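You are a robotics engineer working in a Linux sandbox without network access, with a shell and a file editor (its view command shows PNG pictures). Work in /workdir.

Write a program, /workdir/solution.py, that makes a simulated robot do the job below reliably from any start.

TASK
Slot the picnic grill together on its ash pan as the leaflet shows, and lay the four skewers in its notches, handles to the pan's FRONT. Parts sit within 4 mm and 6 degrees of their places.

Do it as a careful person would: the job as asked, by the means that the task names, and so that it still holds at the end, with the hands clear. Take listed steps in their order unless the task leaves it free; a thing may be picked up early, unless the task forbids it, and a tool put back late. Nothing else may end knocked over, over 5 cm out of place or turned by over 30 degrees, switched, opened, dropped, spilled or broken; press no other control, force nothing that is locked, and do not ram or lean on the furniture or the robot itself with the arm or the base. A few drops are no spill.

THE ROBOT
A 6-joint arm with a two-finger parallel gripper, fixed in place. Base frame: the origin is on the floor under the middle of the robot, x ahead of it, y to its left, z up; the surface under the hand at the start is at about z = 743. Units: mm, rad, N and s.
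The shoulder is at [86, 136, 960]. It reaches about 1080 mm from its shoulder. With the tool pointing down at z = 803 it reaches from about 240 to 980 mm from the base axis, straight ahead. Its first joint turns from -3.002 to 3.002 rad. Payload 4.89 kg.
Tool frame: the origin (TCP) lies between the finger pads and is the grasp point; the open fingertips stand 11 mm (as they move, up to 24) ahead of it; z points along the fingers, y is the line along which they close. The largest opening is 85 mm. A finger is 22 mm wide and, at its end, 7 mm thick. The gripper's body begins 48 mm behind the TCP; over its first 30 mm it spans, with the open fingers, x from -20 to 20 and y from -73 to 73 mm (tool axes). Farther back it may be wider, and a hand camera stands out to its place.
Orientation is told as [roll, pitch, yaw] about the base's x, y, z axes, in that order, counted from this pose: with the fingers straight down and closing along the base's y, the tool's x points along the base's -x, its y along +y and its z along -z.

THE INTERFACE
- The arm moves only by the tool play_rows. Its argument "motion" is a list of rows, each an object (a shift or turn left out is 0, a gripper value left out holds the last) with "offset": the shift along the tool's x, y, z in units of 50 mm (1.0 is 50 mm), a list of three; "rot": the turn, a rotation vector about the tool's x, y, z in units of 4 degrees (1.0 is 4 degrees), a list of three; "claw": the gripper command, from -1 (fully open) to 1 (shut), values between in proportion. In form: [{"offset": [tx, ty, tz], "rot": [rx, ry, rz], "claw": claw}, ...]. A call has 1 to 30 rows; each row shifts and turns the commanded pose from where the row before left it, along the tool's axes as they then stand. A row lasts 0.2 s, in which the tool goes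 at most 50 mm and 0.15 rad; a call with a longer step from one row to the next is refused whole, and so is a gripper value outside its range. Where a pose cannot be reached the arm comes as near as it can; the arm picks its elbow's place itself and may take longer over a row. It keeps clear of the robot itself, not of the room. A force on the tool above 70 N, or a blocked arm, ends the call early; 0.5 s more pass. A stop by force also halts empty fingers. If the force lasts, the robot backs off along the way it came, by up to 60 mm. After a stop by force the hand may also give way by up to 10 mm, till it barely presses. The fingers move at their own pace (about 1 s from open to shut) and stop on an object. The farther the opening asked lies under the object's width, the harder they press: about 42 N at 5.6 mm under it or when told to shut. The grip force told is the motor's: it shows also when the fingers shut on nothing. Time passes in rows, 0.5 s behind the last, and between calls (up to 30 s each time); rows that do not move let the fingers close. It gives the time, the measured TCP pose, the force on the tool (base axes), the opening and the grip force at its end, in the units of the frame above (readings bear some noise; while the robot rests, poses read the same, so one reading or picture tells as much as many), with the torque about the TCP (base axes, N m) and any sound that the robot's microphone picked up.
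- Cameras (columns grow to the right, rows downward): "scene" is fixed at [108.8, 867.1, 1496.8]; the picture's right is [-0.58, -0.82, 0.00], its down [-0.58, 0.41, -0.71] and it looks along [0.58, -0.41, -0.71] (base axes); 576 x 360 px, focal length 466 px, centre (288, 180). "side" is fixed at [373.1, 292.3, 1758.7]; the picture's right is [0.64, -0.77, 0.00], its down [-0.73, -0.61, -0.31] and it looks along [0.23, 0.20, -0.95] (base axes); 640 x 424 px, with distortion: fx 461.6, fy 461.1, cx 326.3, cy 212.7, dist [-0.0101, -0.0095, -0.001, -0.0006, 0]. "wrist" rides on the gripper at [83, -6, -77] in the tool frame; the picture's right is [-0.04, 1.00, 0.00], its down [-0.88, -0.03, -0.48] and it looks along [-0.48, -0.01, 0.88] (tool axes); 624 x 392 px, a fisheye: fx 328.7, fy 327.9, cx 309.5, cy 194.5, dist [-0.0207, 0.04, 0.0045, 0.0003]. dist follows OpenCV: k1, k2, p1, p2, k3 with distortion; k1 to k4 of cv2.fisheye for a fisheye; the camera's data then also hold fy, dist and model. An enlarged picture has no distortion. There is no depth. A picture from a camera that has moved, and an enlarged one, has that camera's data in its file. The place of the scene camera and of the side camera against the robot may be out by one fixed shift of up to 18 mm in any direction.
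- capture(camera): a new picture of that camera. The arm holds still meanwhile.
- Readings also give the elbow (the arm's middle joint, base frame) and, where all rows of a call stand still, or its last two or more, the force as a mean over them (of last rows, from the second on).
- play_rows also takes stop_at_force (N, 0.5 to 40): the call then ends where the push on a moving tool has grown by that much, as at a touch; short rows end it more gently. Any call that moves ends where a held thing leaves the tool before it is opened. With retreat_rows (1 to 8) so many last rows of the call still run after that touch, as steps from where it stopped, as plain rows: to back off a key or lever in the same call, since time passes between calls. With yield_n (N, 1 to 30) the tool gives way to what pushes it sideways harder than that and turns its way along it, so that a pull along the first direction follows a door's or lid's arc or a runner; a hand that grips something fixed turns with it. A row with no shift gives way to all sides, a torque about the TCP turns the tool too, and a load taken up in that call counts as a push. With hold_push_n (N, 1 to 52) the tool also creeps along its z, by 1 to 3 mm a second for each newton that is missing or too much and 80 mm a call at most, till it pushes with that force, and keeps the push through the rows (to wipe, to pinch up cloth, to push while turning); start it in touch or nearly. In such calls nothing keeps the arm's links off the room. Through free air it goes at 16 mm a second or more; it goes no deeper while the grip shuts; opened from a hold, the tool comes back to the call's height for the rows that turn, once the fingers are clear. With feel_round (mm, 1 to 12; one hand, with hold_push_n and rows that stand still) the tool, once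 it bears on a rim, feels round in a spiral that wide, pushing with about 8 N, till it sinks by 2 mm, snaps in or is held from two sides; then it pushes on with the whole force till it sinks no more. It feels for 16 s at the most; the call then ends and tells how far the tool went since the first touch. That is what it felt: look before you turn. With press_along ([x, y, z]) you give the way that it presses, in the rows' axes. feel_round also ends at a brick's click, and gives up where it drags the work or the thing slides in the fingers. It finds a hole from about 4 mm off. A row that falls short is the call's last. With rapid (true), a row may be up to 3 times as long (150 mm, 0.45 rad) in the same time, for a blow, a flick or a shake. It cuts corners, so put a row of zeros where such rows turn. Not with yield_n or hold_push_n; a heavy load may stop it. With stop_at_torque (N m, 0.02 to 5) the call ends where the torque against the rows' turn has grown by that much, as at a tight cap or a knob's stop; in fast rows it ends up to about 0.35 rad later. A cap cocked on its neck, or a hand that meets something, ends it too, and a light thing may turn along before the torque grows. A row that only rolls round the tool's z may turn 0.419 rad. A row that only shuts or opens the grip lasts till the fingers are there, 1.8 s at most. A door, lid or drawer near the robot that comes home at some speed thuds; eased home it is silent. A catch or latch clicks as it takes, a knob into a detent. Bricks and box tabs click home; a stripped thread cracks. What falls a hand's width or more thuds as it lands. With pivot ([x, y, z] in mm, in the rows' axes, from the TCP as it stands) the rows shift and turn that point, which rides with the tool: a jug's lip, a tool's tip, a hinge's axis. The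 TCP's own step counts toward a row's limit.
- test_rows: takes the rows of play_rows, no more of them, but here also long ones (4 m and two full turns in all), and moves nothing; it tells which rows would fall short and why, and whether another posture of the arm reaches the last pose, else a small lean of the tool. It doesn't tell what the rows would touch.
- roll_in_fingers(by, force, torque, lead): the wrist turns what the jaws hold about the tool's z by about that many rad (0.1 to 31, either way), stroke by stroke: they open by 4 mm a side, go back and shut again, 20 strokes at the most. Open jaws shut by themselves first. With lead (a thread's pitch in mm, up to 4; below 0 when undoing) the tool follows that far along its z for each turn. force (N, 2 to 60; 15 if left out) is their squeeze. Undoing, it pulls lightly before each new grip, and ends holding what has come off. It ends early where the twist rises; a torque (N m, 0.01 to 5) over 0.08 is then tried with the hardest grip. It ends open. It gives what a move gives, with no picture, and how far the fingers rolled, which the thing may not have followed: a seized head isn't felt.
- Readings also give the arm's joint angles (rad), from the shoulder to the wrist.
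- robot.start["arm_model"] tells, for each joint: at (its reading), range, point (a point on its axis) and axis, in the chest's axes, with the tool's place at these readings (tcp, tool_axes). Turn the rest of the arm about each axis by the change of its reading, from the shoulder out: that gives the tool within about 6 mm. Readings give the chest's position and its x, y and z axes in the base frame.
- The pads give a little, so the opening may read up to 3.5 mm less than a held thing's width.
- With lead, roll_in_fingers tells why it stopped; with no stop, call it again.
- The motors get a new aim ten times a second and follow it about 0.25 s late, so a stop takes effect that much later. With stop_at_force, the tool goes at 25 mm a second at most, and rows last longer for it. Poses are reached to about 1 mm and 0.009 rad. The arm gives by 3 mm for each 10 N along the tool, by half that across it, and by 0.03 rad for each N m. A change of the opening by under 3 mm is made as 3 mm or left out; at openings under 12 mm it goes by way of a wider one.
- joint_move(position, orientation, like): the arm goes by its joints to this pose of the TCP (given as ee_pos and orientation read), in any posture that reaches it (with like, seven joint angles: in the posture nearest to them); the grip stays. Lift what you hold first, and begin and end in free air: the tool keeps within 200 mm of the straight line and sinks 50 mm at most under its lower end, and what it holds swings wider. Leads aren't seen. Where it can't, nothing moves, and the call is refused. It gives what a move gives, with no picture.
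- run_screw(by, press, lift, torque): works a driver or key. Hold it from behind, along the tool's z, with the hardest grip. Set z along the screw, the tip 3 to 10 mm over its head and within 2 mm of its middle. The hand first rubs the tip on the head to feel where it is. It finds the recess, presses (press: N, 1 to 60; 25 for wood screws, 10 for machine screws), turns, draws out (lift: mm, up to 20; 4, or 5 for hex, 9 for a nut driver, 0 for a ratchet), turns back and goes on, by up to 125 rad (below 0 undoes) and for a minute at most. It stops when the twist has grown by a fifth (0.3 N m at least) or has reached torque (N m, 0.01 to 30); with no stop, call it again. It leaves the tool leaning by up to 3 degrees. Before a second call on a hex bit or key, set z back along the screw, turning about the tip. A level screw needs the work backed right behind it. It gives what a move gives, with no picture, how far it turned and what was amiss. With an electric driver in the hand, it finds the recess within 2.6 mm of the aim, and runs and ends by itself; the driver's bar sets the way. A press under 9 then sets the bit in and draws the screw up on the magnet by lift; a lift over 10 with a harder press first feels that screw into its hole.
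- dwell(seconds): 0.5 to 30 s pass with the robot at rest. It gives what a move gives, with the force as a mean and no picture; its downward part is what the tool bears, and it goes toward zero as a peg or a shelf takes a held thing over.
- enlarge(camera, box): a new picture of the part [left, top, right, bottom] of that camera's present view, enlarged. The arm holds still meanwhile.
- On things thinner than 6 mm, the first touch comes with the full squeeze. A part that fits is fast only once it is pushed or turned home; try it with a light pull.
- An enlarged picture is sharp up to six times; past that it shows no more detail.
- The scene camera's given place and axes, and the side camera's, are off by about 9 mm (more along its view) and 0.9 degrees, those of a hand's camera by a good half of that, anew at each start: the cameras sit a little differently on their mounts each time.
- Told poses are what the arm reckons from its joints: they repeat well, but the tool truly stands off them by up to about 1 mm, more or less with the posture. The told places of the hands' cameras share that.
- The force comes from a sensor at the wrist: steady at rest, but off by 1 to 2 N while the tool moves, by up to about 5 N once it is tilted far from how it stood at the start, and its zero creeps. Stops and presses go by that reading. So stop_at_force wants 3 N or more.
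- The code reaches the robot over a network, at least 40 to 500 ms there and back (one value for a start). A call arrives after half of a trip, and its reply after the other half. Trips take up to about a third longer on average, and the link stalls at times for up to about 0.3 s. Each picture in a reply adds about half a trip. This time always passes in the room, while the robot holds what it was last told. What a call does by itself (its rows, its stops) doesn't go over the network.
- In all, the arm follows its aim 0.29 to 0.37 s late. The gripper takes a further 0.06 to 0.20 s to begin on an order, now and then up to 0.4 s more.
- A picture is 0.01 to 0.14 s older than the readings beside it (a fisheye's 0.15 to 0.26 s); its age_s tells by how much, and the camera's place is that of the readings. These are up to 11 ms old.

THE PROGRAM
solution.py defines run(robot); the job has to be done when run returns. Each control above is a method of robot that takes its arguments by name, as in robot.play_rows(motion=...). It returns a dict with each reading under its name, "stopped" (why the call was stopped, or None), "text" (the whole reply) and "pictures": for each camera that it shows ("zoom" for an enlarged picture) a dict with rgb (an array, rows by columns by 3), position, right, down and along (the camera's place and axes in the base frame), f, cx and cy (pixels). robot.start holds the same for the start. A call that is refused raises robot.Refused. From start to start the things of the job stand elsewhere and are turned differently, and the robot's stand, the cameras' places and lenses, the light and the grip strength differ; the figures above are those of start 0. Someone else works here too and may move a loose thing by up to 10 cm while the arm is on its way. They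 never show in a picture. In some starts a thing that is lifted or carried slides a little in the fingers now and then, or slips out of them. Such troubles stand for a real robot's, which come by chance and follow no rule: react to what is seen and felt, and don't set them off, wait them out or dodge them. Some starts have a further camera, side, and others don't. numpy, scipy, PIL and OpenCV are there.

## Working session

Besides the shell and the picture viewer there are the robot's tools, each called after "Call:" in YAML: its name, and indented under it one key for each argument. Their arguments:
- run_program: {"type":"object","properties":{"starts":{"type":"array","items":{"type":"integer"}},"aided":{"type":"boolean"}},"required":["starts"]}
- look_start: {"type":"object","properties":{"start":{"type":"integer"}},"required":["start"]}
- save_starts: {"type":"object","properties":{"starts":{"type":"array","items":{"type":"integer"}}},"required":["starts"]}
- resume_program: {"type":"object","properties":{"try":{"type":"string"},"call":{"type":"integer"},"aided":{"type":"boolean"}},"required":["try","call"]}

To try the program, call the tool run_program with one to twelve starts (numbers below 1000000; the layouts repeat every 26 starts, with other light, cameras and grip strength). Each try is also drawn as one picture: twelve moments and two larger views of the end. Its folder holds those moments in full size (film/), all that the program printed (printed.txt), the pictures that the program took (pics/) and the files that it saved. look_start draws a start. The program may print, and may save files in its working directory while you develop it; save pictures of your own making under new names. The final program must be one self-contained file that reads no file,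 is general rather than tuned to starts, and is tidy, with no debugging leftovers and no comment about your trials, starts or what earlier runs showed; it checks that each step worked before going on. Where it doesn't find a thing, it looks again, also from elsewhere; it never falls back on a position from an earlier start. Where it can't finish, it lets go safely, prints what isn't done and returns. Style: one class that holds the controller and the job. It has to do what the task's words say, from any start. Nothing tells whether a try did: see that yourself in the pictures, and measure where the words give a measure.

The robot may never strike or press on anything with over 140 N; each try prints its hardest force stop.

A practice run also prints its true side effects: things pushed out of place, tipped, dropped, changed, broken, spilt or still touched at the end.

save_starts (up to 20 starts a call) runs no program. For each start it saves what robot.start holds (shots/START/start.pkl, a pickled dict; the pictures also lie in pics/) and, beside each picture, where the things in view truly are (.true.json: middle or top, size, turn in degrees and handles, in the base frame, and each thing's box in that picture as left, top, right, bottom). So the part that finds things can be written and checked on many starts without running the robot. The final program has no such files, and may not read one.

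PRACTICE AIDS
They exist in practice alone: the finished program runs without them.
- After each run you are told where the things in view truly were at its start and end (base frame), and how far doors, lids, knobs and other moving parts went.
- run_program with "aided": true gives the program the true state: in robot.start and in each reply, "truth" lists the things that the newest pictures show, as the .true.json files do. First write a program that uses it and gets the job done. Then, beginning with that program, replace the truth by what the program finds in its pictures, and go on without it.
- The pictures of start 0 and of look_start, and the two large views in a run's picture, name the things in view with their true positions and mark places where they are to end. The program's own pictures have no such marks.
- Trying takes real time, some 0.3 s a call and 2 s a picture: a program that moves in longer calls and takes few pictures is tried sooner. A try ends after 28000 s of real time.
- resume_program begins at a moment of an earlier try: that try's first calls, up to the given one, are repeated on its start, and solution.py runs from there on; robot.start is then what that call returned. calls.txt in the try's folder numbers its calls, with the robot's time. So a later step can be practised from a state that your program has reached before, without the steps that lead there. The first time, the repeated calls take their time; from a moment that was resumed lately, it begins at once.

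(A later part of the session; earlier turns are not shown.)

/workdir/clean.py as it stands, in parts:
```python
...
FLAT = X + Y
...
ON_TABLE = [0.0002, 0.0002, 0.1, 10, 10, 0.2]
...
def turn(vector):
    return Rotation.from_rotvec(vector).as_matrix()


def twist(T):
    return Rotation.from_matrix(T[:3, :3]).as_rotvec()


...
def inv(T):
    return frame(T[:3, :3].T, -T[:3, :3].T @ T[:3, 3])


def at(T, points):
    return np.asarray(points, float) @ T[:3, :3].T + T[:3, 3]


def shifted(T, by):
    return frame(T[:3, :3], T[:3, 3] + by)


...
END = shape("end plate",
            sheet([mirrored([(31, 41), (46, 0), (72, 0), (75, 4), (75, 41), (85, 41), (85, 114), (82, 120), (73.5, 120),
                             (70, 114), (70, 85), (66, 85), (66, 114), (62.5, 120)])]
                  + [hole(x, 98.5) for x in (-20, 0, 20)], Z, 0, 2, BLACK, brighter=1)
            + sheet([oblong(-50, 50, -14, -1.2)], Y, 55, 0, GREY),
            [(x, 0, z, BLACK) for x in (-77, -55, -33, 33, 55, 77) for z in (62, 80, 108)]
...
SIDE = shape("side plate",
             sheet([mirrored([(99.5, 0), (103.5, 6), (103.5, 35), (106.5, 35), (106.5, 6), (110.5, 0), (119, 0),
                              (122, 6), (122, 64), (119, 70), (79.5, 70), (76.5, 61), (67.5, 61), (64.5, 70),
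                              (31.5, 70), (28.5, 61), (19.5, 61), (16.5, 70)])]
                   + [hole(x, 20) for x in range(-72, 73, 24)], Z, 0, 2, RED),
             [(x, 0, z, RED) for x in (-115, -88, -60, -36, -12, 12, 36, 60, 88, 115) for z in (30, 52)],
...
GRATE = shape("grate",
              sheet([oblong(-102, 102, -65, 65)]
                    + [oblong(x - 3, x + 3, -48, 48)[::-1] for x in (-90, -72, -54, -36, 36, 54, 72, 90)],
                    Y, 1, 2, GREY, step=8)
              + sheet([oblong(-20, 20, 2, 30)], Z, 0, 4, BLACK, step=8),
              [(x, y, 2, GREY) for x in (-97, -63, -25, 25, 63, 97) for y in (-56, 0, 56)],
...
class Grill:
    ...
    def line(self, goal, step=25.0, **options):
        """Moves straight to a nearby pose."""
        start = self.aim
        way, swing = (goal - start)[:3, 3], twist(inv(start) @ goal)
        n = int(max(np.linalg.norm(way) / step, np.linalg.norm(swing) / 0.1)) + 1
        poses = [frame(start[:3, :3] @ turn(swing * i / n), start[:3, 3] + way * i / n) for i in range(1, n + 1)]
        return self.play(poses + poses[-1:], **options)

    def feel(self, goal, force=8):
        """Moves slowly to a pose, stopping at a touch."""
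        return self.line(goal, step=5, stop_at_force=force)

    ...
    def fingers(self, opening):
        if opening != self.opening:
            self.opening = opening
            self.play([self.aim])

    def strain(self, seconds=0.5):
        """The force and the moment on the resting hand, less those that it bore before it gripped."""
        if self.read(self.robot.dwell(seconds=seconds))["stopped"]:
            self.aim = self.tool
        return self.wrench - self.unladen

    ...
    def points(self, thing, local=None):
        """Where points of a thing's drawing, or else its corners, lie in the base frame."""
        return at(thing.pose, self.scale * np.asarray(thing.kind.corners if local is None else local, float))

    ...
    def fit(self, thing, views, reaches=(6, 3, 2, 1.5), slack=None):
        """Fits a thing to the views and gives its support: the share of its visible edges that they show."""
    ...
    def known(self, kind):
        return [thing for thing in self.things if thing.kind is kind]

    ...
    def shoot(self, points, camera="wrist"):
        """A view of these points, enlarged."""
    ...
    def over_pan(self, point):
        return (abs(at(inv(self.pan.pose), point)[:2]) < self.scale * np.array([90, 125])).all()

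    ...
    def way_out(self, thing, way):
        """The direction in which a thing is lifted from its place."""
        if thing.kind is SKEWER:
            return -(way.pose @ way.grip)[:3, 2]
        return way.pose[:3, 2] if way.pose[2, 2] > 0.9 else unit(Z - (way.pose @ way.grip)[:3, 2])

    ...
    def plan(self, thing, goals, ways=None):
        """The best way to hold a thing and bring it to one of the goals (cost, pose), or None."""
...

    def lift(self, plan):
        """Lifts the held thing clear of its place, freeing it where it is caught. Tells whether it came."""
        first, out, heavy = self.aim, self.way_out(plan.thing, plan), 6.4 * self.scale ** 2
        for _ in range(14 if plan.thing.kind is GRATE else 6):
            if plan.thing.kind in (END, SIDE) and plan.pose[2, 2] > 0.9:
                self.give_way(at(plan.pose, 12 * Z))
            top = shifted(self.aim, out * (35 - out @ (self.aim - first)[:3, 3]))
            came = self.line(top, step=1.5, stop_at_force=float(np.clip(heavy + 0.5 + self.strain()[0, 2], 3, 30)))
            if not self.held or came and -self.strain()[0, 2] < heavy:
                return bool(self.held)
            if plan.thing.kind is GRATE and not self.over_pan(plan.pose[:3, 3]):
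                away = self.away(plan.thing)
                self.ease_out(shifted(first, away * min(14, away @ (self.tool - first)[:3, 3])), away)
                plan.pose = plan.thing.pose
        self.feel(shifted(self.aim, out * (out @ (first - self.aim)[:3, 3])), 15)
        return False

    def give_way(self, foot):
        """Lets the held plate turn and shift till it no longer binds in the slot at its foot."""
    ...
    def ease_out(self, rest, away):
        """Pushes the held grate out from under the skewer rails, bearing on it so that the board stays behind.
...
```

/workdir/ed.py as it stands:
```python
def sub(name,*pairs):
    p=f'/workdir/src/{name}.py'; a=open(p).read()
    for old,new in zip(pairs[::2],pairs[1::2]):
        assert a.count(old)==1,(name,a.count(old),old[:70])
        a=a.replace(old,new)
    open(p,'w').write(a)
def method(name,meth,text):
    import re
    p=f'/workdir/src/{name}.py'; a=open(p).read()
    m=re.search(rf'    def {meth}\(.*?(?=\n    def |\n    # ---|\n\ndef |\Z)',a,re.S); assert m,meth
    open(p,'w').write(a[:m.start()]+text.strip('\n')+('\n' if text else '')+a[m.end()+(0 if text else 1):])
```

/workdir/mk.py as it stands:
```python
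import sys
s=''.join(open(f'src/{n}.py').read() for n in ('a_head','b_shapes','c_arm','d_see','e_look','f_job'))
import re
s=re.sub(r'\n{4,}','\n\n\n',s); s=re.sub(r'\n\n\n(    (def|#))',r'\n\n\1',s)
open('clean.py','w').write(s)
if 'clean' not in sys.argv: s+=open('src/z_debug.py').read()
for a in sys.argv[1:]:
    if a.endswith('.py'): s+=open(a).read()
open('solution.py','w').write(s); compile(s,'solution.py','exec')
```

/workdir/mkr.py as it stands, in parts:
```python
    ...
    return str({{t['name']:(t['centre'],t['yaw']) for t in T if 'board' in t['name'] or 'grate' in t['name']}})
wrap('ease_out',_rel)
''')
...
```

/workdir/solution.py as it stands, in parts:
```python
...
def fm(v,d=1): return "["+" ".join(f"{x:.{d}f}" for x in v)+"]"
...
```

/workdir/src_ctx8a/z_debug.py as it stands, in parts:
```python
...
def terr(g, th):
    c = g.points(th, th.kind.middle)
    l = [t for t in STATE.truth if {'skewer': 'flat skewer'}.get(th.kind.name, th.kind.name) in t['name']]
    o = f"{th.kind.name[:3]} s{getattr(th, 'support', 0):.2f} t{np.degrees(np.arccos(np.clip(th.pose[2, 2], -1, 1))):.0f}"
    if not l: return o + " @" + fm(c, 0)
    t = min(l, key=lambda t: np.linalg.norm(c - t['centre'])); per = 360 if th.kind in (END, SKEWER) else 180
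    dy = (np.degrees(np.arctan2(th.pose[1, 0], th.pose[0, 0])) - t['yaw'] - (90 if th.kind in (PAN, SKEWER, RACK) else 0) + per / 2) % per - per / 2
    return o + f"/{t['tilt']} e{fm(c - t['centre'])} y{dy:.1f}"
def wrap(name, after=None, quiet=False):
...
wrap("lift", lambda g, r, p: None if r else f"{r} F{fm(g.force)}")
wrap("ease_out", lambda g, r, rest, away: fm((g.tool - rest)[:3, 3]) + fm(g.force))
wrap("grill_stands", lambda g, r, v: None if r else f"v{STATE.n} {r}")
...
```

Call:
resume_program:
  try: "041_start286"
  call: 210
  aided: true

```text
start 286: the program ran to its end; ended at 660 s after 40 calls; force stops 0; side effects: mg grate is still touched; picture: runs/045_start286/film.png
truly, at the start (base frame, mm): steel ash pan middle [692.0, 452.0, 762.0], turned -81.0 degrees; black end plate middle [623.0, 859.0, 814.0], turned -173.0 degrees; red side plate middle [612.0, 725.0, 789.0], turned 162.0 degrees; black end plate middle [632.0, 791.0, 814.0], turned -173.0 degrees; red side plate middle [650.0, 654.0, 789.0], turned -173.0 degrees; fire grate middle [700.0, 70.0, 767.0], turned 5.0 degrees; flat skewer middle [637.0, 273.0, 748.0], turned -85.0 degrees; flat skewer middle [687.0, 212.0, 765.0], turned -85.0 degrees; flat skewer middle [690.0, 181.0, 765.0], turned -85.0 degrees; flat skewer middle [693.0, 149.0, 765.0], turned -85.0 degrees
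truly, at the end (base frame, mm): steel ash pan middle [692.0, 452.0, 762.0], turned -81.0 degrees; black end plate middle [707.0, 348.0, 810.0], turned -171.0 degrees; red side plate middle [763.0, 461.0, 836.0], turned -82.0 degrees; black end plate middle [677.0, 553.0, 810.0], turned 9.0 degrees; red side plate middle [622.0, 440.0, 836.0], turned -82.0 degrees; fire grate middle [699.0, 74.0, 785.0], turned 6.0 degrees; flat skewer middle [637.0, 273.0, 748.0], turned -85.0 degrees; flat skewer middle [686.0, 216.0, 770.0], turned -85.0 degrees; flat skewer middle [689.0, 185.0, 773.0], turned -85.0 degrees; flat skewer middle [692.0, 153.0, 776.0], turned -85.0 degrees; skewer board middle [693.0, 137.0, 765.0], turned -84.0 degrees
True
3 True [0.8 1.5 29.6] 2 [0.3 -0.4 -5.5] [0.46 0.08 0.04] 4.4
3 True [0.9 1.6 29.6] 2 [0.4 -0.3 -5.5] [0.46 -0.11 0.02] 4.4
3 {'grate': ([700.0, 69.0, 768.0], 5.0, 1), 'board': ([694.0, 134.0, 754.0], -85.0, 0)}
6 True [0.5 3.5 33.5] 5 [0.2 0.6 -5.6] [0.51 0.23 -0.01] 5.2
6 True [0.6 3.3 33.5] 5 [0.6 0.4 -5.5] [0.49 0.21 0.00] 5.2
9 True [0.7 5.5 36.7] 8 [0.6 0.0 -5.5] [0.43 -0.16 -0.03] 6.3
9 True [0.7 5.5 36.7] 8 [0.6 0.5 -5.6] [0.48 0.23 -0.01] 6.3
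9 {'grate': ([699.0, 72.0, 775.0], 5.0, 3), 'board': ([694.0, 136.0, 759.0], -85.0, 2)}
12 True [0.6 7.9 40.1] 11 [-0.1 -1.1 -5.2] [0.42 0.12 0.10] 7.0
12 True [0.7 7.9 40.1] 11 [0.0 -0.4 -5.2] [0.43 0.12 0.10] 7.0
15 True [0.6 9.6 43.3] 14 [2.2 0.8 -5.8] [0.53 0.16 -0.06] 8.1
15 True [0.5 9.6 43.3] 14 [1.3 0.7 -5.8] [0.50 -0.04 -0.06] 8.1
15 {'grate': ([699.0, 75.0, 781.0], 5.0, 5), 'board': ([693.0, 138.0, 763.0], -85.0, 4)}
18 True [0.7 9.8 45.3] 16 [1.3 1.0 -5.7] [0.43 -0.09 -0.27] 8.5
18 True [0.7 9.8 45.3] 16 [1.5 0.8 -5.6] [0.45 0.24 -0.27] 8.5
21 False [0.8 9.7 47.4] 18 [2.4 1.2 -6.2] [0.49 0.07 -0.39] 8.9
21 False [0.8 9.6 47.5] 18 [2.2 0.5 -6.0] [0.52 0.05 -0.38] 8.9
21 {'grate': ([699.0, 74.0, 785.0], 6.0, 6), 'board': ([693.0, 137.0, 765.0], -84.0, 5)}
pry [699.3 78.9 56.4] w 8.9 g 21.5 F [2.0 0.4 -5.7] [0.47 0.12 -0.39]
```

```bash
cd /workdir && sed -n 1,235p src/d_see.py
```

```text
    # ------------------------------------------------------------------ pictures

    def develop(self, picture, camera="wrist"):
        """Makes a view of a picture: its colours, its edges, and what the gripper hides of it."""
        view = SimpleNamespace(lens=picture, camera=camera, told=camera_frame(picture), distances={})
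        view.K = np.array([[picture["f"], 0, picture["cx"]], [0, picture["f"], picture["cy"]], [0, 0, 1]])
        rgb = cv2.GaussianBlur(picture["rgb"].astype(np.float32), (0, 0), 0.9)
        light = rgb.mean(2)
        white = np.percentile(light, 80)
        if camera not in self.tint:
            self.tint[camera] = hue(rgb[light > np.median(light)])
        r, g, b = np.moveaxis(rgb / self.tint[camera], 2, 0)
        view.colours = np.stack([(r > 1.38 * g + 2) & (r - g > 0.55 * (r - b)),
                                 (light < 0.45 * white) & (r < 1.35 * g + 4),
                                 (light < 0.7 * white) & (r > 1.14 * g) & (r < 1.9 * g),
                                 (r < 1.15 * g + 2) & (b > 0.8 * g - 4),
                                 (light > 0.35 * white) & (r > 1.4 * b) & (g > 1.2 * b)]).astype(np.uint8)
        dx, dy = (cv2.Sobel(rgb, cv2.CV_32F, 1 - k, k, scale=1 / 8) for k in (0, 1))
        view.slopes = np.dstack([(dx * dx).sum(2), (dx * dy).sum(2), (dy * dy).sum(2), light])
        view.grain = max(float(np.sqrt(np.percentile(view.slopes[..., 0] + view.slopes[..., 2], 35))), 1.0)
        view.hidden = np.ones(light.shape, np.uint8)
        view.hidden[3:-3, 3:-3] = 0
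        self.paint(view, view.hidden, self.tool, np.array(gripper_boxes(self.width)) + [-1.5, 1.5])
        view.taken = np.zeros_like(view.hidden)
        return view

    def paint(self, view, mask, pose, boxes):
        """Marks in the mask where boxes in this pose lie in the view."""
        for box in boxes:
            points = at(inv(self.eye(view)) @ pose, corners(box))
            if points[:, 2].min() > 25:
                cv2.fillConvexPoly(mask, cv2.convexHull(pixels(view.lens, points).astype(np.int32)), 1)

    def remainder(self, view):
        """The view with marks on what the known plates may hide (1) and on the edges of the known things (2)."""
        taken = np.zeros_like(view.hidden)
        for plate in self.known(END) + self.known(SIDE):
            self.paint(view, taken, plate.pose, self.scale * plate.kind.boxes)
        for match in self.matches(self.things, [view], 2):
            along = match.thing.kind.edges[match.found, 3:6]
            ends = [at(inv(self.eye(view)), self.points(match.thing, match.local + k * along)) for k in (-5, 5)]
            cv2.polylines(taken, np.stack([pixels(view.lens, end) for end in ends], 1).astype(np.int32), False, 2, 5)
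        return SimpleNamespace(**{**vars(view), "taken": taken, "distances": {}})

    def eye(self, view):
        """The true pose of the camera that took a view."""
        return view.told @ self.camera_error[view.camera]

    def distances(self, view, colour):
        """How far each pixel is from an edge of this colour (in each of 8 directions) and from the colour itself."""
        if colour not in view.distances:
            xx, xy, yy = np.moveaxis(view.slopes[..., :3], 2, 0)
            a, b, c = (cv2.GaussianBlur(m, (0, 0), 2.2) for m in (xx, xy, yy))
            across, strength = 0.5 * np.arctan2(2 * b, a - c), np.sqrt(xx + yy)
            edge = (strength > 3 * view.grain) & (strength ** 2 > 1.25 * (a + c))
            edge &= np.hypot(a - c, 2 * b) > 0.7 * (a + c)
            v, u = np.indices(edge.shape, np.float32)
            for side in (-1, 1):
                beside = u + side * np.cos(across), v + side * np.sin(across)
                edge &= strength >= cv2.remap(strength, *beside, cv2.INTER_LINEAR)
            border = cv2.MORPH_GRADIENT if colour in (RED, BLACK) else cv2.MORPH_DILATE
            edge &= (cv2.morphologyEx(view.colours[colour], border, np.ones((5, 5))) > 0) & (view.taken < 2)
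            masks = [edge & (abs(np.sin(across + np.pi / 2 - k * np.pi / 8)) < 0.3) for k in range(8)]
            maps = [cv2.distanceTransform((mask == 0).astype(np.uint8), cv2.DIST_L2, 3)
                    for mask in masks + [view.colours[colour]]]
            maps = np.minimum(np.rint(maps), 254).astype(np.uint8)
            maps[(view.hidden > 0) | (view.taken > 0) & (maps > 3)] = 255
            v, u = np.nonzero(edge & (view.hidden == 0))
            view.distances[colour] = maps, np.stack([u, v, across[v, u]], 1)
        return view.distances[colour]

    # ------------------------------------------------------------------ fitting shapes to pictures

    def points(self, thing, local=None):
        """Where points of a thing's drawing, or else its corners, lie in the base frame."""
        return at(thing.pose, self.scale * np.asarray(thing.kind.corners if local is None else local, float))

    def covered(self, points, eye, things):
        """Which points lie behind one of these things, as seen from the eye."""
        covered = np.zeros(len(points), bool)
        for thing in things:
            back = inv(thing.pose)
            start = at(back, points)
            ray = unit(at(back, eye) - start) + 1e-9
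            reach = (self.scale * thing.kind.boxes[:, None] - start[..., None]) / ray[..., None]
            enter, leave = reach.min(3).max(2), reach.max(3).min(2)
            covered |= ((enter < leave) & (enter > 0.15)).any(0)
        return covered

    def match(self, thing, view, reach):
        """Pairs the thing's visible edges with edges of the picture that lie within reach (mm) of them."""
        edges, eye, R = thing.kind.edges, self.eye(view), thing.pose[:3, :3]
        middle = self.points(thing, edges[:, :3])
        along, outward, half = (edges[:, i:i + 3] @ R.T for i in (3, 6, 9))
        rays = unit(middle - eye[:3, 3])
        normal = np.cross(rays, along)
        seen = np.linalg.norm(normal, axis=1) > 0.3
        seen &= abs((rays * half).sum(1)) >= 0.07 * np.linalg.norm(half, axis=1)
        normal = unit(normal) * np.where((normal * outward).sum(1) > 0, 1, -1)[:, None]
        rim = middle + self.scale * (half * np.sign((half * normal).sum(1))[:, None] + normal * edges[:, 12:13])
        uv, ahead, beside = (pixels(view.lens, at(inv(eye), p)) for p in (rim, rim + along, rim + normal))
        u, v = np.clip(np.rint(uv), 0, np.array(view.hidden.shape[::-1]) - 1).astype(int).T
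        seen &= (view.hidden[v, u] == 0) & (at(inv(eye), rim)[:, 2] > 20)
        seen[seen] = ~self.covered(middle[seen], eye[:3, 3], {thing, *self.things})
        edges, rim, uv, t = edges[seen], rim[seen], uv[seen], unit(ahead - uv)[seen]
        if len(rim) < 3:
            return None
        n = t[:, ::-1] * [1, -1]
        n *= np.where((n * (beside[seen] - uv)).sum(1) > 0, 1, -1)[:, None]
        zoom = view.lens["f"] / np.median(at(inv(eye), rim)[:, 2])
        span = max(2.5, reach * zoom)
        steps = np.arange(-int(span) - 4, int(span) + 5)
        grid = (uv[:, None] + steps[:, None] * n[:, None]).astype(np.float32)
        slopes = sum(cv2.remap(view.slopes, grid + (k * t[:, None]).astype(np.float32), None, cv2.INTER_LINEAR)
                     for k in (-1.5, 0, 1.5)) / 3
        across, lengthwise = ((slopes[..., :3] * np.stack([x ** 2, 2 * x * y, y ** 2], 1)[:, None]).sum(2)
                              for x, y in (n.T, t.T))
        strength = np.sqrt(np.maximum(across, 0))
        u, v = np.moveaxis(np.clip(np.rint(grid), 0, np.array(view.hidden.shape[::-1]) - 1).astype(int), 2, 0)
        own = view.colours[edges[:, 13:14].astype(int), v, u]
        before, after = np.roll(strength, 1, 1), np.roll(strength, -1, 1)
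        rise = np.roll(slopes[..., 3], -1, 1) - np.roll(slopes[..., 3], 1, 1)
        good = ((strength >= before) & (strength > after) & (across > 4 * lengthwise)
                & (strength > np.where(edges[:, 13:14] == GREY, 2.2, 4) * view.grain)
                & (np.roll(own, 1, 1) + np.roll(own, 2, 1) + np.roll(own, 3, 1) > 0) & (rise * edges[:, 14:15] >= 0)
                & (abs(steps) <= span) & (view.hidden[v, u] == 0))
        merit = good * np.sqrt(strength) * (1.5 - np.roll(own, -3, 1) / 2) * np.exp(-(steps / span) ** 2)
        i, j = np.nonzero(good.any(1))[0], merit.argmax(1)[good.any(1)]
        offset = steps[j] + 0.5 * (before - after)[i, j] / (before + after - 2 * strength)[i, j]
        lines = np.c_[n[i], -(n[i] * uv[i]).sum(1) - offset]
        return SimpleNamespace(thing=thing, view=view, local=at(inv(thing.pose), rim[i]) / self.scale,
                               planes=unit(lines @ view.K), seen=np.nonzero(seen)[0], found=np.nonzero(seen)[0][i],
                               close=abs(offset) < max(1.2, 0.9 * zoom))

    def matches(self, things, views, reach):
        return [match for thing in things for view in views if (match := self.match(thing, view, reach))]

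    def solve(self, things, matches, slack, camera=None, moved=0.0, scatter=0.3):
        """Moves things onto their matched edges. The slack is how far each turn and shift is expected to go.

        With a camera's name, that camera's place is corrected as well; with the hand's, also the kit's scale.
        """
        size = 6 * len(things)
        loose = {None: [1e-6] * 7, "wrist": [0.012] * 3 + [8] * 3 + [0.1]}.get(camera, [0.02] * 3 + [20] * 3 + [1e-6])
        stiffness = 1 / np.array(list(slack) * len(things) + loose) ** 2
        for _ in range(5 if sum(len(m.local) for m in matches) >= 8 else 0):
            rows, misses = [], []
            for m in matches:
                eye, local = self.eye(m.view), self.scale * m.local
                seen = at(inv(eye) @ m.thing.pose, local)
                normal = m.planes @ eye[:3, :3].T @ m.thing.pose[:3, :3]
                row, first = np.zeros((len(seen), size + 7)), 6 * things.index(m.thing)
                row[:, first:first + 6] = np.c_[np.cross(local - self.scale * m.thing.kind.middle, normal), normal]
                row[:, size:] = np.c_[np.cross(m.planes, seen), -m.planes, (normal * m.local).sum(1)]
                weight = 0.6 / (0.2 + np.linalg.norm(seen, axis=1) / m.view.lens["f"])
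                rows.append(row * weight[:, None])
                misses.append((m.planes * seen).sum(1) * weight)
            J, miss = np.vstack(rows), np.concatenate(misses)
            trust = 1 / (1 + (miss / max(scatter, 1.5 * np.median(abs(miss)))) ** 2)
            step = -np.linalg.solve(J.T * trust @ J + np.diag(stiffness), J.T * trust @ miss + stiffness * moved)
            moved = moved + step
            for thing, part in zip(things, step[:size].reshape(-1, 6)):
                middle = self.scale * thing.kind.middle
                thing.pose = thing.pose @ frame(turn(part[:3]), middle + part[3:] - turn(part[:3]) @ middle)
            if camera:
                self.camera_error[camera] = self.camera_error[camera] @ frame(turn(step[size:-4]), step[-4:-1])
                self.scale += step[-1]
        return moved

    def fit(self, thing, views, reaches=(6, 3, 2, 1.5), slack=None):
        """Fits a thing to the views and gives its support: the share of its visible edges that they show."""
        if slack is None:
            slack = {PAN: ON_TABLE, RACK: ON_TABLE, SKEWER: [0.002] + FREE[1:]}.get(thing.kind, FREE)
        moved = 0.0
        for reach in (*reaches, None):
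            matches = self.matches([thing], views, reach or 1.2)
            if reach:
                moved = self.solve([thing], matches, slack, moved=moved, scatter=reach / 4)
        shown, visible = np.zeros((2, len(thing.kind.edges)))
        for m in matches:
            shown[m.found[m.close]] += 1
            visible[m.seen] += 1
        parts = [thing.kind.edges[:, 13] == colour for colour in range(5)]
        thing.support = min(shown[part].sum() / max(visible[part].sum() + 15, 0.7 * part.sum())
                            for part in parts if part.mean() > 0.3)
        thing.evidence = shown.sum() - 0.4 * visible.sum()
        return thing.support

    def best_fit(self, thing, poses, views, reaches=(4, 3, 2, 1.5), slack=None):
        """Fits a thing from each of these poses. The first result is kept unless another is clearly better."""
        results = []
        for thing.pose in poses:
            self.fit(thing, views, reaches, slack)
            results.append((thing.evidence - 0.06 * abs(thing.evidence) * bool(results), dict(vars(thing))))
        vars(thing).update(max(results, key=lambda result: result[0])[1])
        return thing.support

    def settle(self, thing, views):
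        """Fits a thing, trying also the poses that look nearly like its own."""
        self.best_fit(thing, [thing.pose] + [thing.pose @ move for move in thing.kind.lookalikes], views)
        if thing.kind is SKEWER and thing.pose[2, 2] < 0:
            thing.pose = thing.pose @ SKEWER.twins[1]
        return thing.support

    # ------------------------------------------------------------------ finding things

    def guesses(self, kind, view, count):
        """Poses in which a thing may rest with one of its edges on an edge of the view."""
        edges, eye, draw = kind.edges[kind.edges[:, 13] == kind.edges[0, 13]], self.eye(view), self.chance
        spots = self.distances(view, int(edges[0, 13]))[1]
        if len(spots) == 0:
            return np.zeros((0, 4, 4))
        u, v, across = draw.choice(spots, count).T
        edge = draw.choice(edges, count)
        astray = draw.random(count) < (0.85 if kind in self.fallen else 0.5)
        tilt = np.zeros((count, 3))
        if kind in (END, SIDE):
            tilt[:, 0] = astray * np.clip(draw.uniform(-2.6, 2.6, count), -np.pi / 2, np.pi / 2)
        elif kind is SKEWER:
            tilt[:, 1] = astray * draw.normal(0, 0.25, count)
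        R = turn(tilt)
        if kind in self.fallen:
            R = turn(draw.normal(size=(count, 3)) * FLAT * draw.choice([0, 0.1, 0.25, 0.5, 1], (count, 1))) @ R
        rays = np.c_[u, v, np.ones(count)] @ np.linalg.inv(view.K).T @ eye[:3, :3].T
        plane = np.cross(rays, np.c_[-np.sin(across), np.cos(across), np.zeros(count)] @ eye[:3, :3].T)
        t = np.einsum("nij,nj->ni", R, edge[:, 3:6])
        a, b = (plane * t)[:, :2].sum(1), plane[:, 1] * t[:, 0] - plane[:, 0] * t[:, 1]
        cosine = -plane[:, 2] * t[:, 2] / (np.hypot(a, b) + 1e-9)
        R = turn(np.outer(np.arctan2(b, a) + draw.choice([-1, 1], count) * np.arccos(np.clip(cosine, -1, 1)), Z)) @ R
        point = self.scale * np.einsum("nij,nj->ni", R, edge[:, :3])
        lowest = self.scale * (R[:, 2] @ np.vstack([corners(box) for box in kind.boxes]).T).min(1)
        rest = np.where(draw.random(count) < 0.25, draw.uniform(0, 120, count), draw.uniform(-2, 18, count))
        height = self.table + (0 if kind is PAN else rest) - lowest + point[:, 2]
```

```bash
cd /workdir && cp -r src src_ctx9a && python3 - <<'E'
import ed
ed.method('f_job','lift','''    def lift(self, plan):
        """Lifts the held thing clear of its place, freeing it where it is caught. Tells whether it came."""
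        first, out, heavy, heading = self.aim, self.way_out(plan.thing, plan), 6.4 * self.scale ** 2, 0.0
        for _ in range(14 if plan.thing.kind is GRATE else 6):
            if plan.thing.kind in (END, SIDE) and plan.pose[2, 2] > 0.9:
                self.give_way(at(plan.pose, 12 * Z))
            top = shifted(self.aim, out * (35 - out @ (self.aim - first)[:3, 3]))
            came = self.line(top, step=1.5, stop_at_force=float(np.clip(heavy + 0.5 + self.strain()[0, 2], 3, 30)))
            if not self.held or came and -self.strain()[0, 2] < heavy:
                return bool(self.held)
            if plan.thing.kind is GRATE and not self.over_pan(plan.pose[:3, 3]):
                away = self.away(plan.thing)
                self.line(shifted(first, away * min(14, away @ (self.tool - first)[:3, 3])), step=2)
                heading = np.clip(heading - 10 * self.ease_out(away, turn(Z * heading) @ away), -0.9, 0.9)
                plan.pose = plan.thing.pose
        self.feel(shifted(self.aim, out * (out @ (first - self.aim)[:3, 3])), 15)
        return False
''')
ed.method('f_job','ease_out','''    def ease_out(self, away, push):
        """Pushes the held grate out from under the skewer rails, bearing on it so that the board stays behind.

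        Only one finger lies against its tab meanwhile. The other stands clear, as the grate may jump as it comes free.
        Gives the angle by which it has turned, as it does when the push is out of line with the rail that holds it.
        """
        grate, self.held, rest = self.held, None, self.aim
        self.fingers(24)
        self.line(shifted(rest, 9 * away), step=2)
        self.fit(grate, [self.shoot(self.points(grate))], slack=ON_TABLE)
        start, before = self.tool, grate.pose
        for seconds in [0.5] * 5 + [10] * 20:
            lack = np.clip(0.25 * (self.strain(seconds)[0] - 33 * Z + 14 * push * (seconds > 1)), -4, 4)
            onward = shifted(self.aim, push * (push @ lack) + Z * lack)
            if push @ (self.tool - start)[:3, 3] > 15 or not self.line(onward, step=1):
                break
        self.line(shifted(self.tool, 4 * Z), step=2)
        grate.pose = shifted(before, (self.tool - start)[:3, 3] * FLAT)
        self.fit(grate, [self.shoot(self.points(grate))], slack=ON_TABLE)
        self.line(grate.pose @ inv(before) @ rest, step=2)
        self.fingers(0)
        self.held = grate if self.width > 2 else None
        return twist(grate.pose @ inv(before))[2]
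''')
ed.sub('z_debug','''wrap("ease_out", lambda g, r, rest, away: fm((g.tool - rest)[:3, 3]) + fm(g.force))''','''wrap("ease_out", lambda g, r, away, push: f"v{STATE.n} head {np.degrees(np.arcsin(np.cross(away, push)[2])):.0f} turned {np.degrees(r):.1f} " + terr(g, g.known(GRATE)[0]) + fm(g.tool[:3, 3]) + f" w{g.width}"
     + str({t['name'][-5:]: (t['centre'][:2], t['yaw']) for t in STATE.truth if 'board' in t['name'] or 'grate' in t['name']}))''')
E
sed -i "s/^wrap('ease_out',_rel)//" mkr.py; ls shots/286 2>&1; cat ed.py | head -30
```

```text
ls: cannot access 'shots/286': No such file or directory
def sub(name,*pairs):
    p=f'/workdir/src/{name}.py'; a=open(p).read()
    for old,new in zip(pairs[::2],pairs[1::2]):
        assert a.count(old)==1,(name,a.count(old),old[:70])
        a=a.replace(old,new)
    open(p,'w').write(a)
def method(name,meth,text):
    import re
    p=f'/workdir/src/{name}.py'; a=open(p).read()
    m=re.search(rf'    def {meth}\(.*?(?=\n    def |\n    # ---|\n\ndef |\Z)',a,re.S); assert m,meth
    open(p,'w').write(a[:m.start()]+text.strip('\n')+('\n' if text else '')+a[m.end()+(0 if text else 1):])
```

Call:
save_starts:
  starts: [286,290]

```text
shots/286: start.pkl, pics/000_scene.true.json, pics/000_wrist.true.json, pics/000_side.true.json
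shots/290: start.pkl, pics/000_scene.true.json, pics/000_wrist.true.json, pics/000_side.true.json
```

```bash
cd /workdir && python3 mkr.py 041_start286 50 1
```

```text
(no output)
```

Call:
resume_program:
  try: "041_start286"
  call: 210
  aided: true

```text
start 286: the program ran to its end; ended at 2108 s after 371 calls; force stops 1, the hardest at 70 N; side effects: none; picture: runs/047_start286/film.png
truly, at the start (base frame, mm): steel ash pan middle [692.0, 452.0, 762.0], turned -81.0 degrees; black end plate middle [623.0, 859.0, 814.0], turned -173.0 degrees; red side plate middle [612.0, 725.0, 789.0], turned 162.0 degrees; black end plate middle [632.0, 791.0, 814.0], turned -173.0 degrees; red side plate middle [650.0, 654.0, 789.0], turned -173.0 degrees; fire grate middle [700.0, 70.0, 767.0], turned 5.0 degrees; flat skewer middle [637.0, 273.0, 748.0], turned -85.0 degrees; flat skewer middle [687.0, 212.0, 765.0], turned -85.0 degrees; flat skewer middle [690.0, 181.0, 765.0], turned -85.0 degrees; flat skewer middle [693.0, 149.0, 765.0], turned -85.0 degrees
truly, at the end (base frame, mm): steel ash pan middle [692.0, 452.0, 762.0], turned -81.0 degrees; black end plate middle [707.0, 350.0, 810.0], turned -171.0 degrees; red side plate middle [762.0, 463.0, 836.0], turned -82.0 degrees; black end plate middle [677.0, 554.0, 810.0], turned 9.0 degrees; red side plate middle [622.0, 442.0, 836.0], turned -82.0 degrees; fire grate middle [692.0, 450.0, 820.0], turned -82.0 degrees; flat skewer middle [637.0, 277.0, 748.0], turned -87.0 degrees; flat skewer middle [693.0, 205.0, 765.0], turned -91.0 degrees; flat skewer middle [692.0, 173.0, 765.0], turned -91.0 degrees; flat skewer middle [692.0, 142.0, 765.0], turned -91.0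 degrees; picnic grill leaflet middle [986.0, 498.0, 875.0], turned -86.0 degrees; plate rack middle [636.0, 757.0, 760.0], turned -83.0 degrees
Not done: skewer; enough.
```

```bash
cd /workdir; cut -c1-200 $(ls -d runs/*_start286 | tail -1)/log.txt | grep -v "left the tool"
```

```text
576#4 confirm v2 True gra s0.91 t1/1 e[-0.3 0.1 1.6] y0.2  
600#12 fingers shut 4.4 
600#12 take grate True cost 0.2 G[0 0 29] z[0.00 0.00 -1.00] lean 0.02 to 0.02 goal -0.00 open 24 spare 181 off[-0.7 -0.4 1.2] w4.4 g19.1 F[0.4 0.1 0.6] 
601#13 strain [-0.1 -0.4 0.3][-0.01 -0.01 0.12][699.0 70.7 780.8] 
818#61 fingers shut 4.4 
818#61 ease_out v4 head 0 turned -0.0 gra s0.83 t1/1 e[-0.6 1.3 0.9] y0.2[702.5 56.9 782.1] w4.4{'grate': ([703.0, 56.0], 5.0), 'board': ([697.0, 121.0], -85.0)} 
819#62 strain [-0.1 -0.1 0.0][0.03 0.10 0.15][702.5 56.9 782.1] 
1022#108 fingers shut 4.1 
1022#108 ease_out v6 head 0 turned 0.0 gra s0.84 t1/1 e[-0.6 1.2 0.7] y0.1[703.9 41.4 781.3] w4.1{'grate': ([706.0, 40.0], 5.0), 'board': ([700.0, 106.0], -85.0)} 
1023#109 strain [-0.3 -0.2 0.8][-0.12 -0.02 0.06][703.9 41.4 781.3] 
1242#157 fingers shut 4.1 
1242#157 ease_out v8 head -0 turned 0.3 gra s0.82 t1/1 e[-1.2 0.7 0.5] y0.0[703.9 43.5 781.3] w4.1{'grate': ([706.0, 43.0], 5.0), 'board': ([700.0, 109.0], -85.0)} 
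1243#158 strain [-0.2 1.5 0.2][0.05 0.18 0.00][703.9 43.5 781.3] 
1446#204 fingers shut 4.1 
1446#204 ease_out v10 head -3 turned 1.8 gra s0.77 t2/1 e[-0.9 1.4 0.4] y-0.1[705.1 42.3 781.4] w4.1{'grate': ([708.0, 41.0], 7.0), 'board': ([699.0, 110.0], -85.0)} 
1447#205 strain [0.1 -1.1 0.3][-0.10 0.06 0.01][705.1 42.4 781.4] 
1646#251 fingers shut 4.1 
1646#251 ease_out v12 head -21 turned 2.9 gra s0.80 t2/1 e[-0.9 1.1 -0.2] y-0.3[701.3 41.2 781.9] w4.1{'grate': ([704.0, 40.0], 8.0), 'board': ([694.0, 115.0], -88.0)} 
1647#252 strain [0.3 -1.0 0.1][-0.19 0.18 -0.04][701.3 41.2 781.9] 
1890#306 fingers shut 4.4 
1890#306 ease_out v14 head -50 turned 0.2 gra s0.77 t1/2 e[-0.6 0.7 0.4] y-0.5[693.0 45.0 782.0] w4.4{'grate': ([696.0, 44.0], 6.0), 'board': ([688.0, 121.0], -91.0)} 
1892#307 strain [-0.2 -1.9 -0.2][-0.13 -0.03 0.11][692.9 45.1 782.0] 
2030#341 !! ['stopped: the force on the tool passed its limit at 70 N (the readings are from after the stop); the commanded '] [694.3, 38.6, 777.4]
2036#346 fingers shut 4.4 
2036#346 ease_out v16 head -51 turned -0.6 gra s0.78 t2/0 e[-0.4 1.5 1.8] y-0.2[696.1 50.1 781.4] w4.4{'grate': ([698.0, 48.0], 5.0), 'board': ([691.0, 127.0], -91.0)} 
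2037#347 strain [-1.1 -0.6 0.3][0.26 -0.31 0.06][696.0 50.1 781.4] 
2044#349 strain [-0.6 0.4 -4.4][-0.06 -0.07 0.01][696.2 51.2 817.1] 
2080#358 check_grip v18 gra s0.83 t14/14 e[-0.9 1.0 1.7] y-0.2 G[0.5 0.0 28.8] z[0.00 0.00 -1.00] 
2094#362 put True left[-0.2 0.6 0.7] F[-0.5 1.3 -1.8] held True 
2108#370 confirm v20 True ash s0.59 t0/0 e[-1.2 -1.1 0.5] y-0.5  
2108#370 confirm v20 True gra s0.84 t0/0 e[0.0 0.4 0.8] y0.4 seat[-0.7 -1.1 -0.1] a0.4 
2108#370 END cpu 7 mem 203
```

```bash
cd /workdir && python3 mk.py && awk 'length>120' clean.py && sed -n 235,350p src/d_see.py
```

```text
        height = self.table + (0 if kind is PAN else rest) - lowest + point[:, 2]
        poses = np.tile(np.eye(4), (count, 1, 1))
        poses[:, :3, :3] = R
        poses[:, :3, 3] = eye[:3, 3] + rays * ((height - eye[2, 3]) / rays[:, 2])[:, None] - point
        return poses[(abs(cosine) < 1) & (rays[:, 2] < -0.2)]

    def likeness(self, kind, poses, views, blur):
        """How well the views show a thing in each of these poses, forgiving about blur pixels."""
        if len(poses) > 1000:
            return np.concatenate([self.likeness(kind, poses[i:i + 1000], views, blur)
                                   for i in range(0, len(poses), 1000)])
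        edges = kind.edges[::max(1, len(kind.edges) // 70)]
        local = np.c_[self.scale * np.vstack([edges[:, :3], kind.faces[:, :3]]), np.ones(len(edges) + len(kind.faces))]
        colours = np.r_[edges[:, 13], kind.faces[:, 3]].astype(int)
        worth = np.r_[1 / (1 + (np.arange(255) / blur) ** 2), 0.35].astype(np.float32)
        total = np.zeros(len(poses))
        for view in views:
            M = (view.K @ inv(self.eye(view))[:3] @ poses).astype(np.float32)
            p, t = M @ local.T.astype(np.float32), M[:, :, :3] @ edges[:, 3:6].T.astype(np.float32)
            u, v = (p[:, k] / np.maximum(p[:, 2], 1) for k in (0, 1))
            layer = np.full(u.shape, 8)
            heading = np.arctan2(t[:, 1] - v[:, :len(edges)] * t[:, 2], t[:, 0] - u[:, :len(edges)] * t[:, 2])
            layer[:, :len(edges)] = (heading * (8 / np.pi) + 8.5).astype(int) % 8
            u, v = (np.clip(w + 0.5, 0, side - 1).astype(int) for w, side in zip((u, v), view.hidden.shape[::-1]))
            for colour in set(colours):
                k = colours == colour
                total += worth[self.distances(view, colour)[0][layer[:, k], v[:, k], u[:, k]]].sum(1)
        return total / len(local) / len(views)

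    def gap(self, points, thing):
        return gaps(at(inv(thing.pose), points), self.scale * thing.kind.boxes)

    def apart(self, thing):
        """Whether the thing is another than the known ones of its kind."""
        faces, near = self.points(thing, thing.kind.faces[:, :3]), 2 if thing.kind is SKEWER else 8
        return all((self.gap(faces, other) < near).mean() < 0.5
                   for other in self.known(thing.kind) if other is not thing)

    def candidates(self, kind, views):
        """The poses that suit the views best, by a random search from coarse to fine."""
        rounds, wobble = (5, 0.008) if kind in self.fallen else (1, 0.002)
        poses = np.concatenate([self.guesses(kind, view, 30000 // len(views)) for view in views * rounds])
        middle = self.scale * kind.middle
        plate = [0.015, wobble, 0.008, 1.2, 0.8, 0.8]
        spread = {PAN: [0, 0, 0.008, 1, 1, 0], END: plate, SIDE: plate, GRATE: [wobble, wobble, 0.008, 1, 1, 1],
                  SKEWER: [0, 0.006, 0.008, 1.2, 0.8, 0.8]}[kind]
        for blur, keep, tries in ((5, 300, 20), (4, 150, 30), (3, 80, 40), (2.5, 50, 50), (2, 40, 50), (2, 12, 0)):
            centres = poses[:, :3, :3] @ middle + poses[:, :3, 3]
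            likely = self.on_bench(centres) & (centres[:, 2] > self.table - 3)
            likely &= (poses[:, 2, 2] > 0) | (kind is not GRATE)
            for thing in self.known(kind):
                likely &= self.gap(centres, thing) > 5
            if not likely.any():
                return []
            order = np.nonzero(likely)[0][np.argsort(-self.likeness(kind, poses[likely], views, blur))]
            cells = np.rint(np.c_[centres[order] / (12 if tries else 20), 3 * poses[order, 2, 2]])
            poses = poses[order[np.sort(np.unique(cells, axis=0, return_index=True)[1])[:keep]]]
            if tries:
                size = (len(poses) * tries, 6)
                jog = blur * self.chance.normal(size=size) * (self.chance.random(size) < 0.5) * spread
                poses = np.concatenate([poses, np.repeat(poses, tries, 0) @ moves(jog, middle)])
        return poses

    def best_move(self, pairs, base, spread):
        """The move in the base's frame, about as large as the spread, after which things suit their views best."""
        best = np.eye(4)[None]
        for blur, share, count in ((12, 1.0, 12000), (8, 0.3, 150), (5, 0.1, 150), (3, 0.03, 100)):
            jogs = share * self.chance.normal(size=(count * len(best), 6)) * spread
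            best = np.concatenate([best, np.repeat(best, count, 0) @ moves(jogs)])
            merit = sum(self.likeness(thing.kind, base @ best @ inv(base) @ thing.pose, [view], blur)
                        for thing, view in pairs)
            best = best[np.argsort(-merit)[:20]]
        return best[0]

    def follow(self, group, views):
        """Slides things together to where the views show them clearly better. Tells whether there is such a place."""
        poses, before = [thing.pose for thing in group], self.agreement(group, views, 0.3)
        move = poses[0] @ self.best_move([*product(group, views)], poses[0], [0, 0, 0.12, 55, 55, 0]) @ inv(poses[0])
        for thing in group:
            thing.pose = move @ thing.pose
        if self.agreement(group, views, 0.3) > 1.2 * max(before, 0) + 15:
            return True
        for thing, pose in zip(group, poses):
            thing.pose = pose
        return False

    def agreement(self, things, views, share):
        """By how many the edges that the views show of these things exceed a share of those in sight."""
        return sum(len(match.found) - share * len(match.seen) for match in self.matches(things, views, 2.5))

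    def known(self, kind):
        return [thing for thing in self.things if thing.kind is kind]

    def on_bench(self, points):
        """Which points lie ahead of the robot and, once the pan is known, in one row with it."""
        depth = 280 if self.fallen else 220
        rows = [abs(points[:, 0] - pan.pose[0, 3]) < depth + abs(points[:, 1] - pan.pose[1, 3]) / 4
                for pan in self.known(PAN)]
        return np.all([points[:, 0] > 300, np.hypot(points[:, 0], points[:, 1]) < 1160, *rows], axis=0)

    def find(self, kind, views, count=1, least=0.4):
        """Searches the views for up to count things of a kind that aren't known yet, and adds them to those known."""
        found, blanks = [], 0
        while len(found) < count and blanks < 2 + 2 * (kind in self.fallen):
            poses = self.candidates(kind, [*map(self.remainder, views)])
            things = [Thing(kind=kind, pose=pose, tries=0) for pose in poses]
            things = [thing for thing in things if self.fit(thing, views, (5, 3, 2)) > least / 2 and self.apart(thing)]
            things = [thing for thing in sorted(things, key=lambda thing: -thing.evidence)[:4]
                      if self.settle(thing, views) > least and self.apart(thing)]
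            if things:
                found.append(max(things, key=lambda thing: thing.evidence))
                self.things.append(found[-1])
            else:
                blanks += 1
        return found
```

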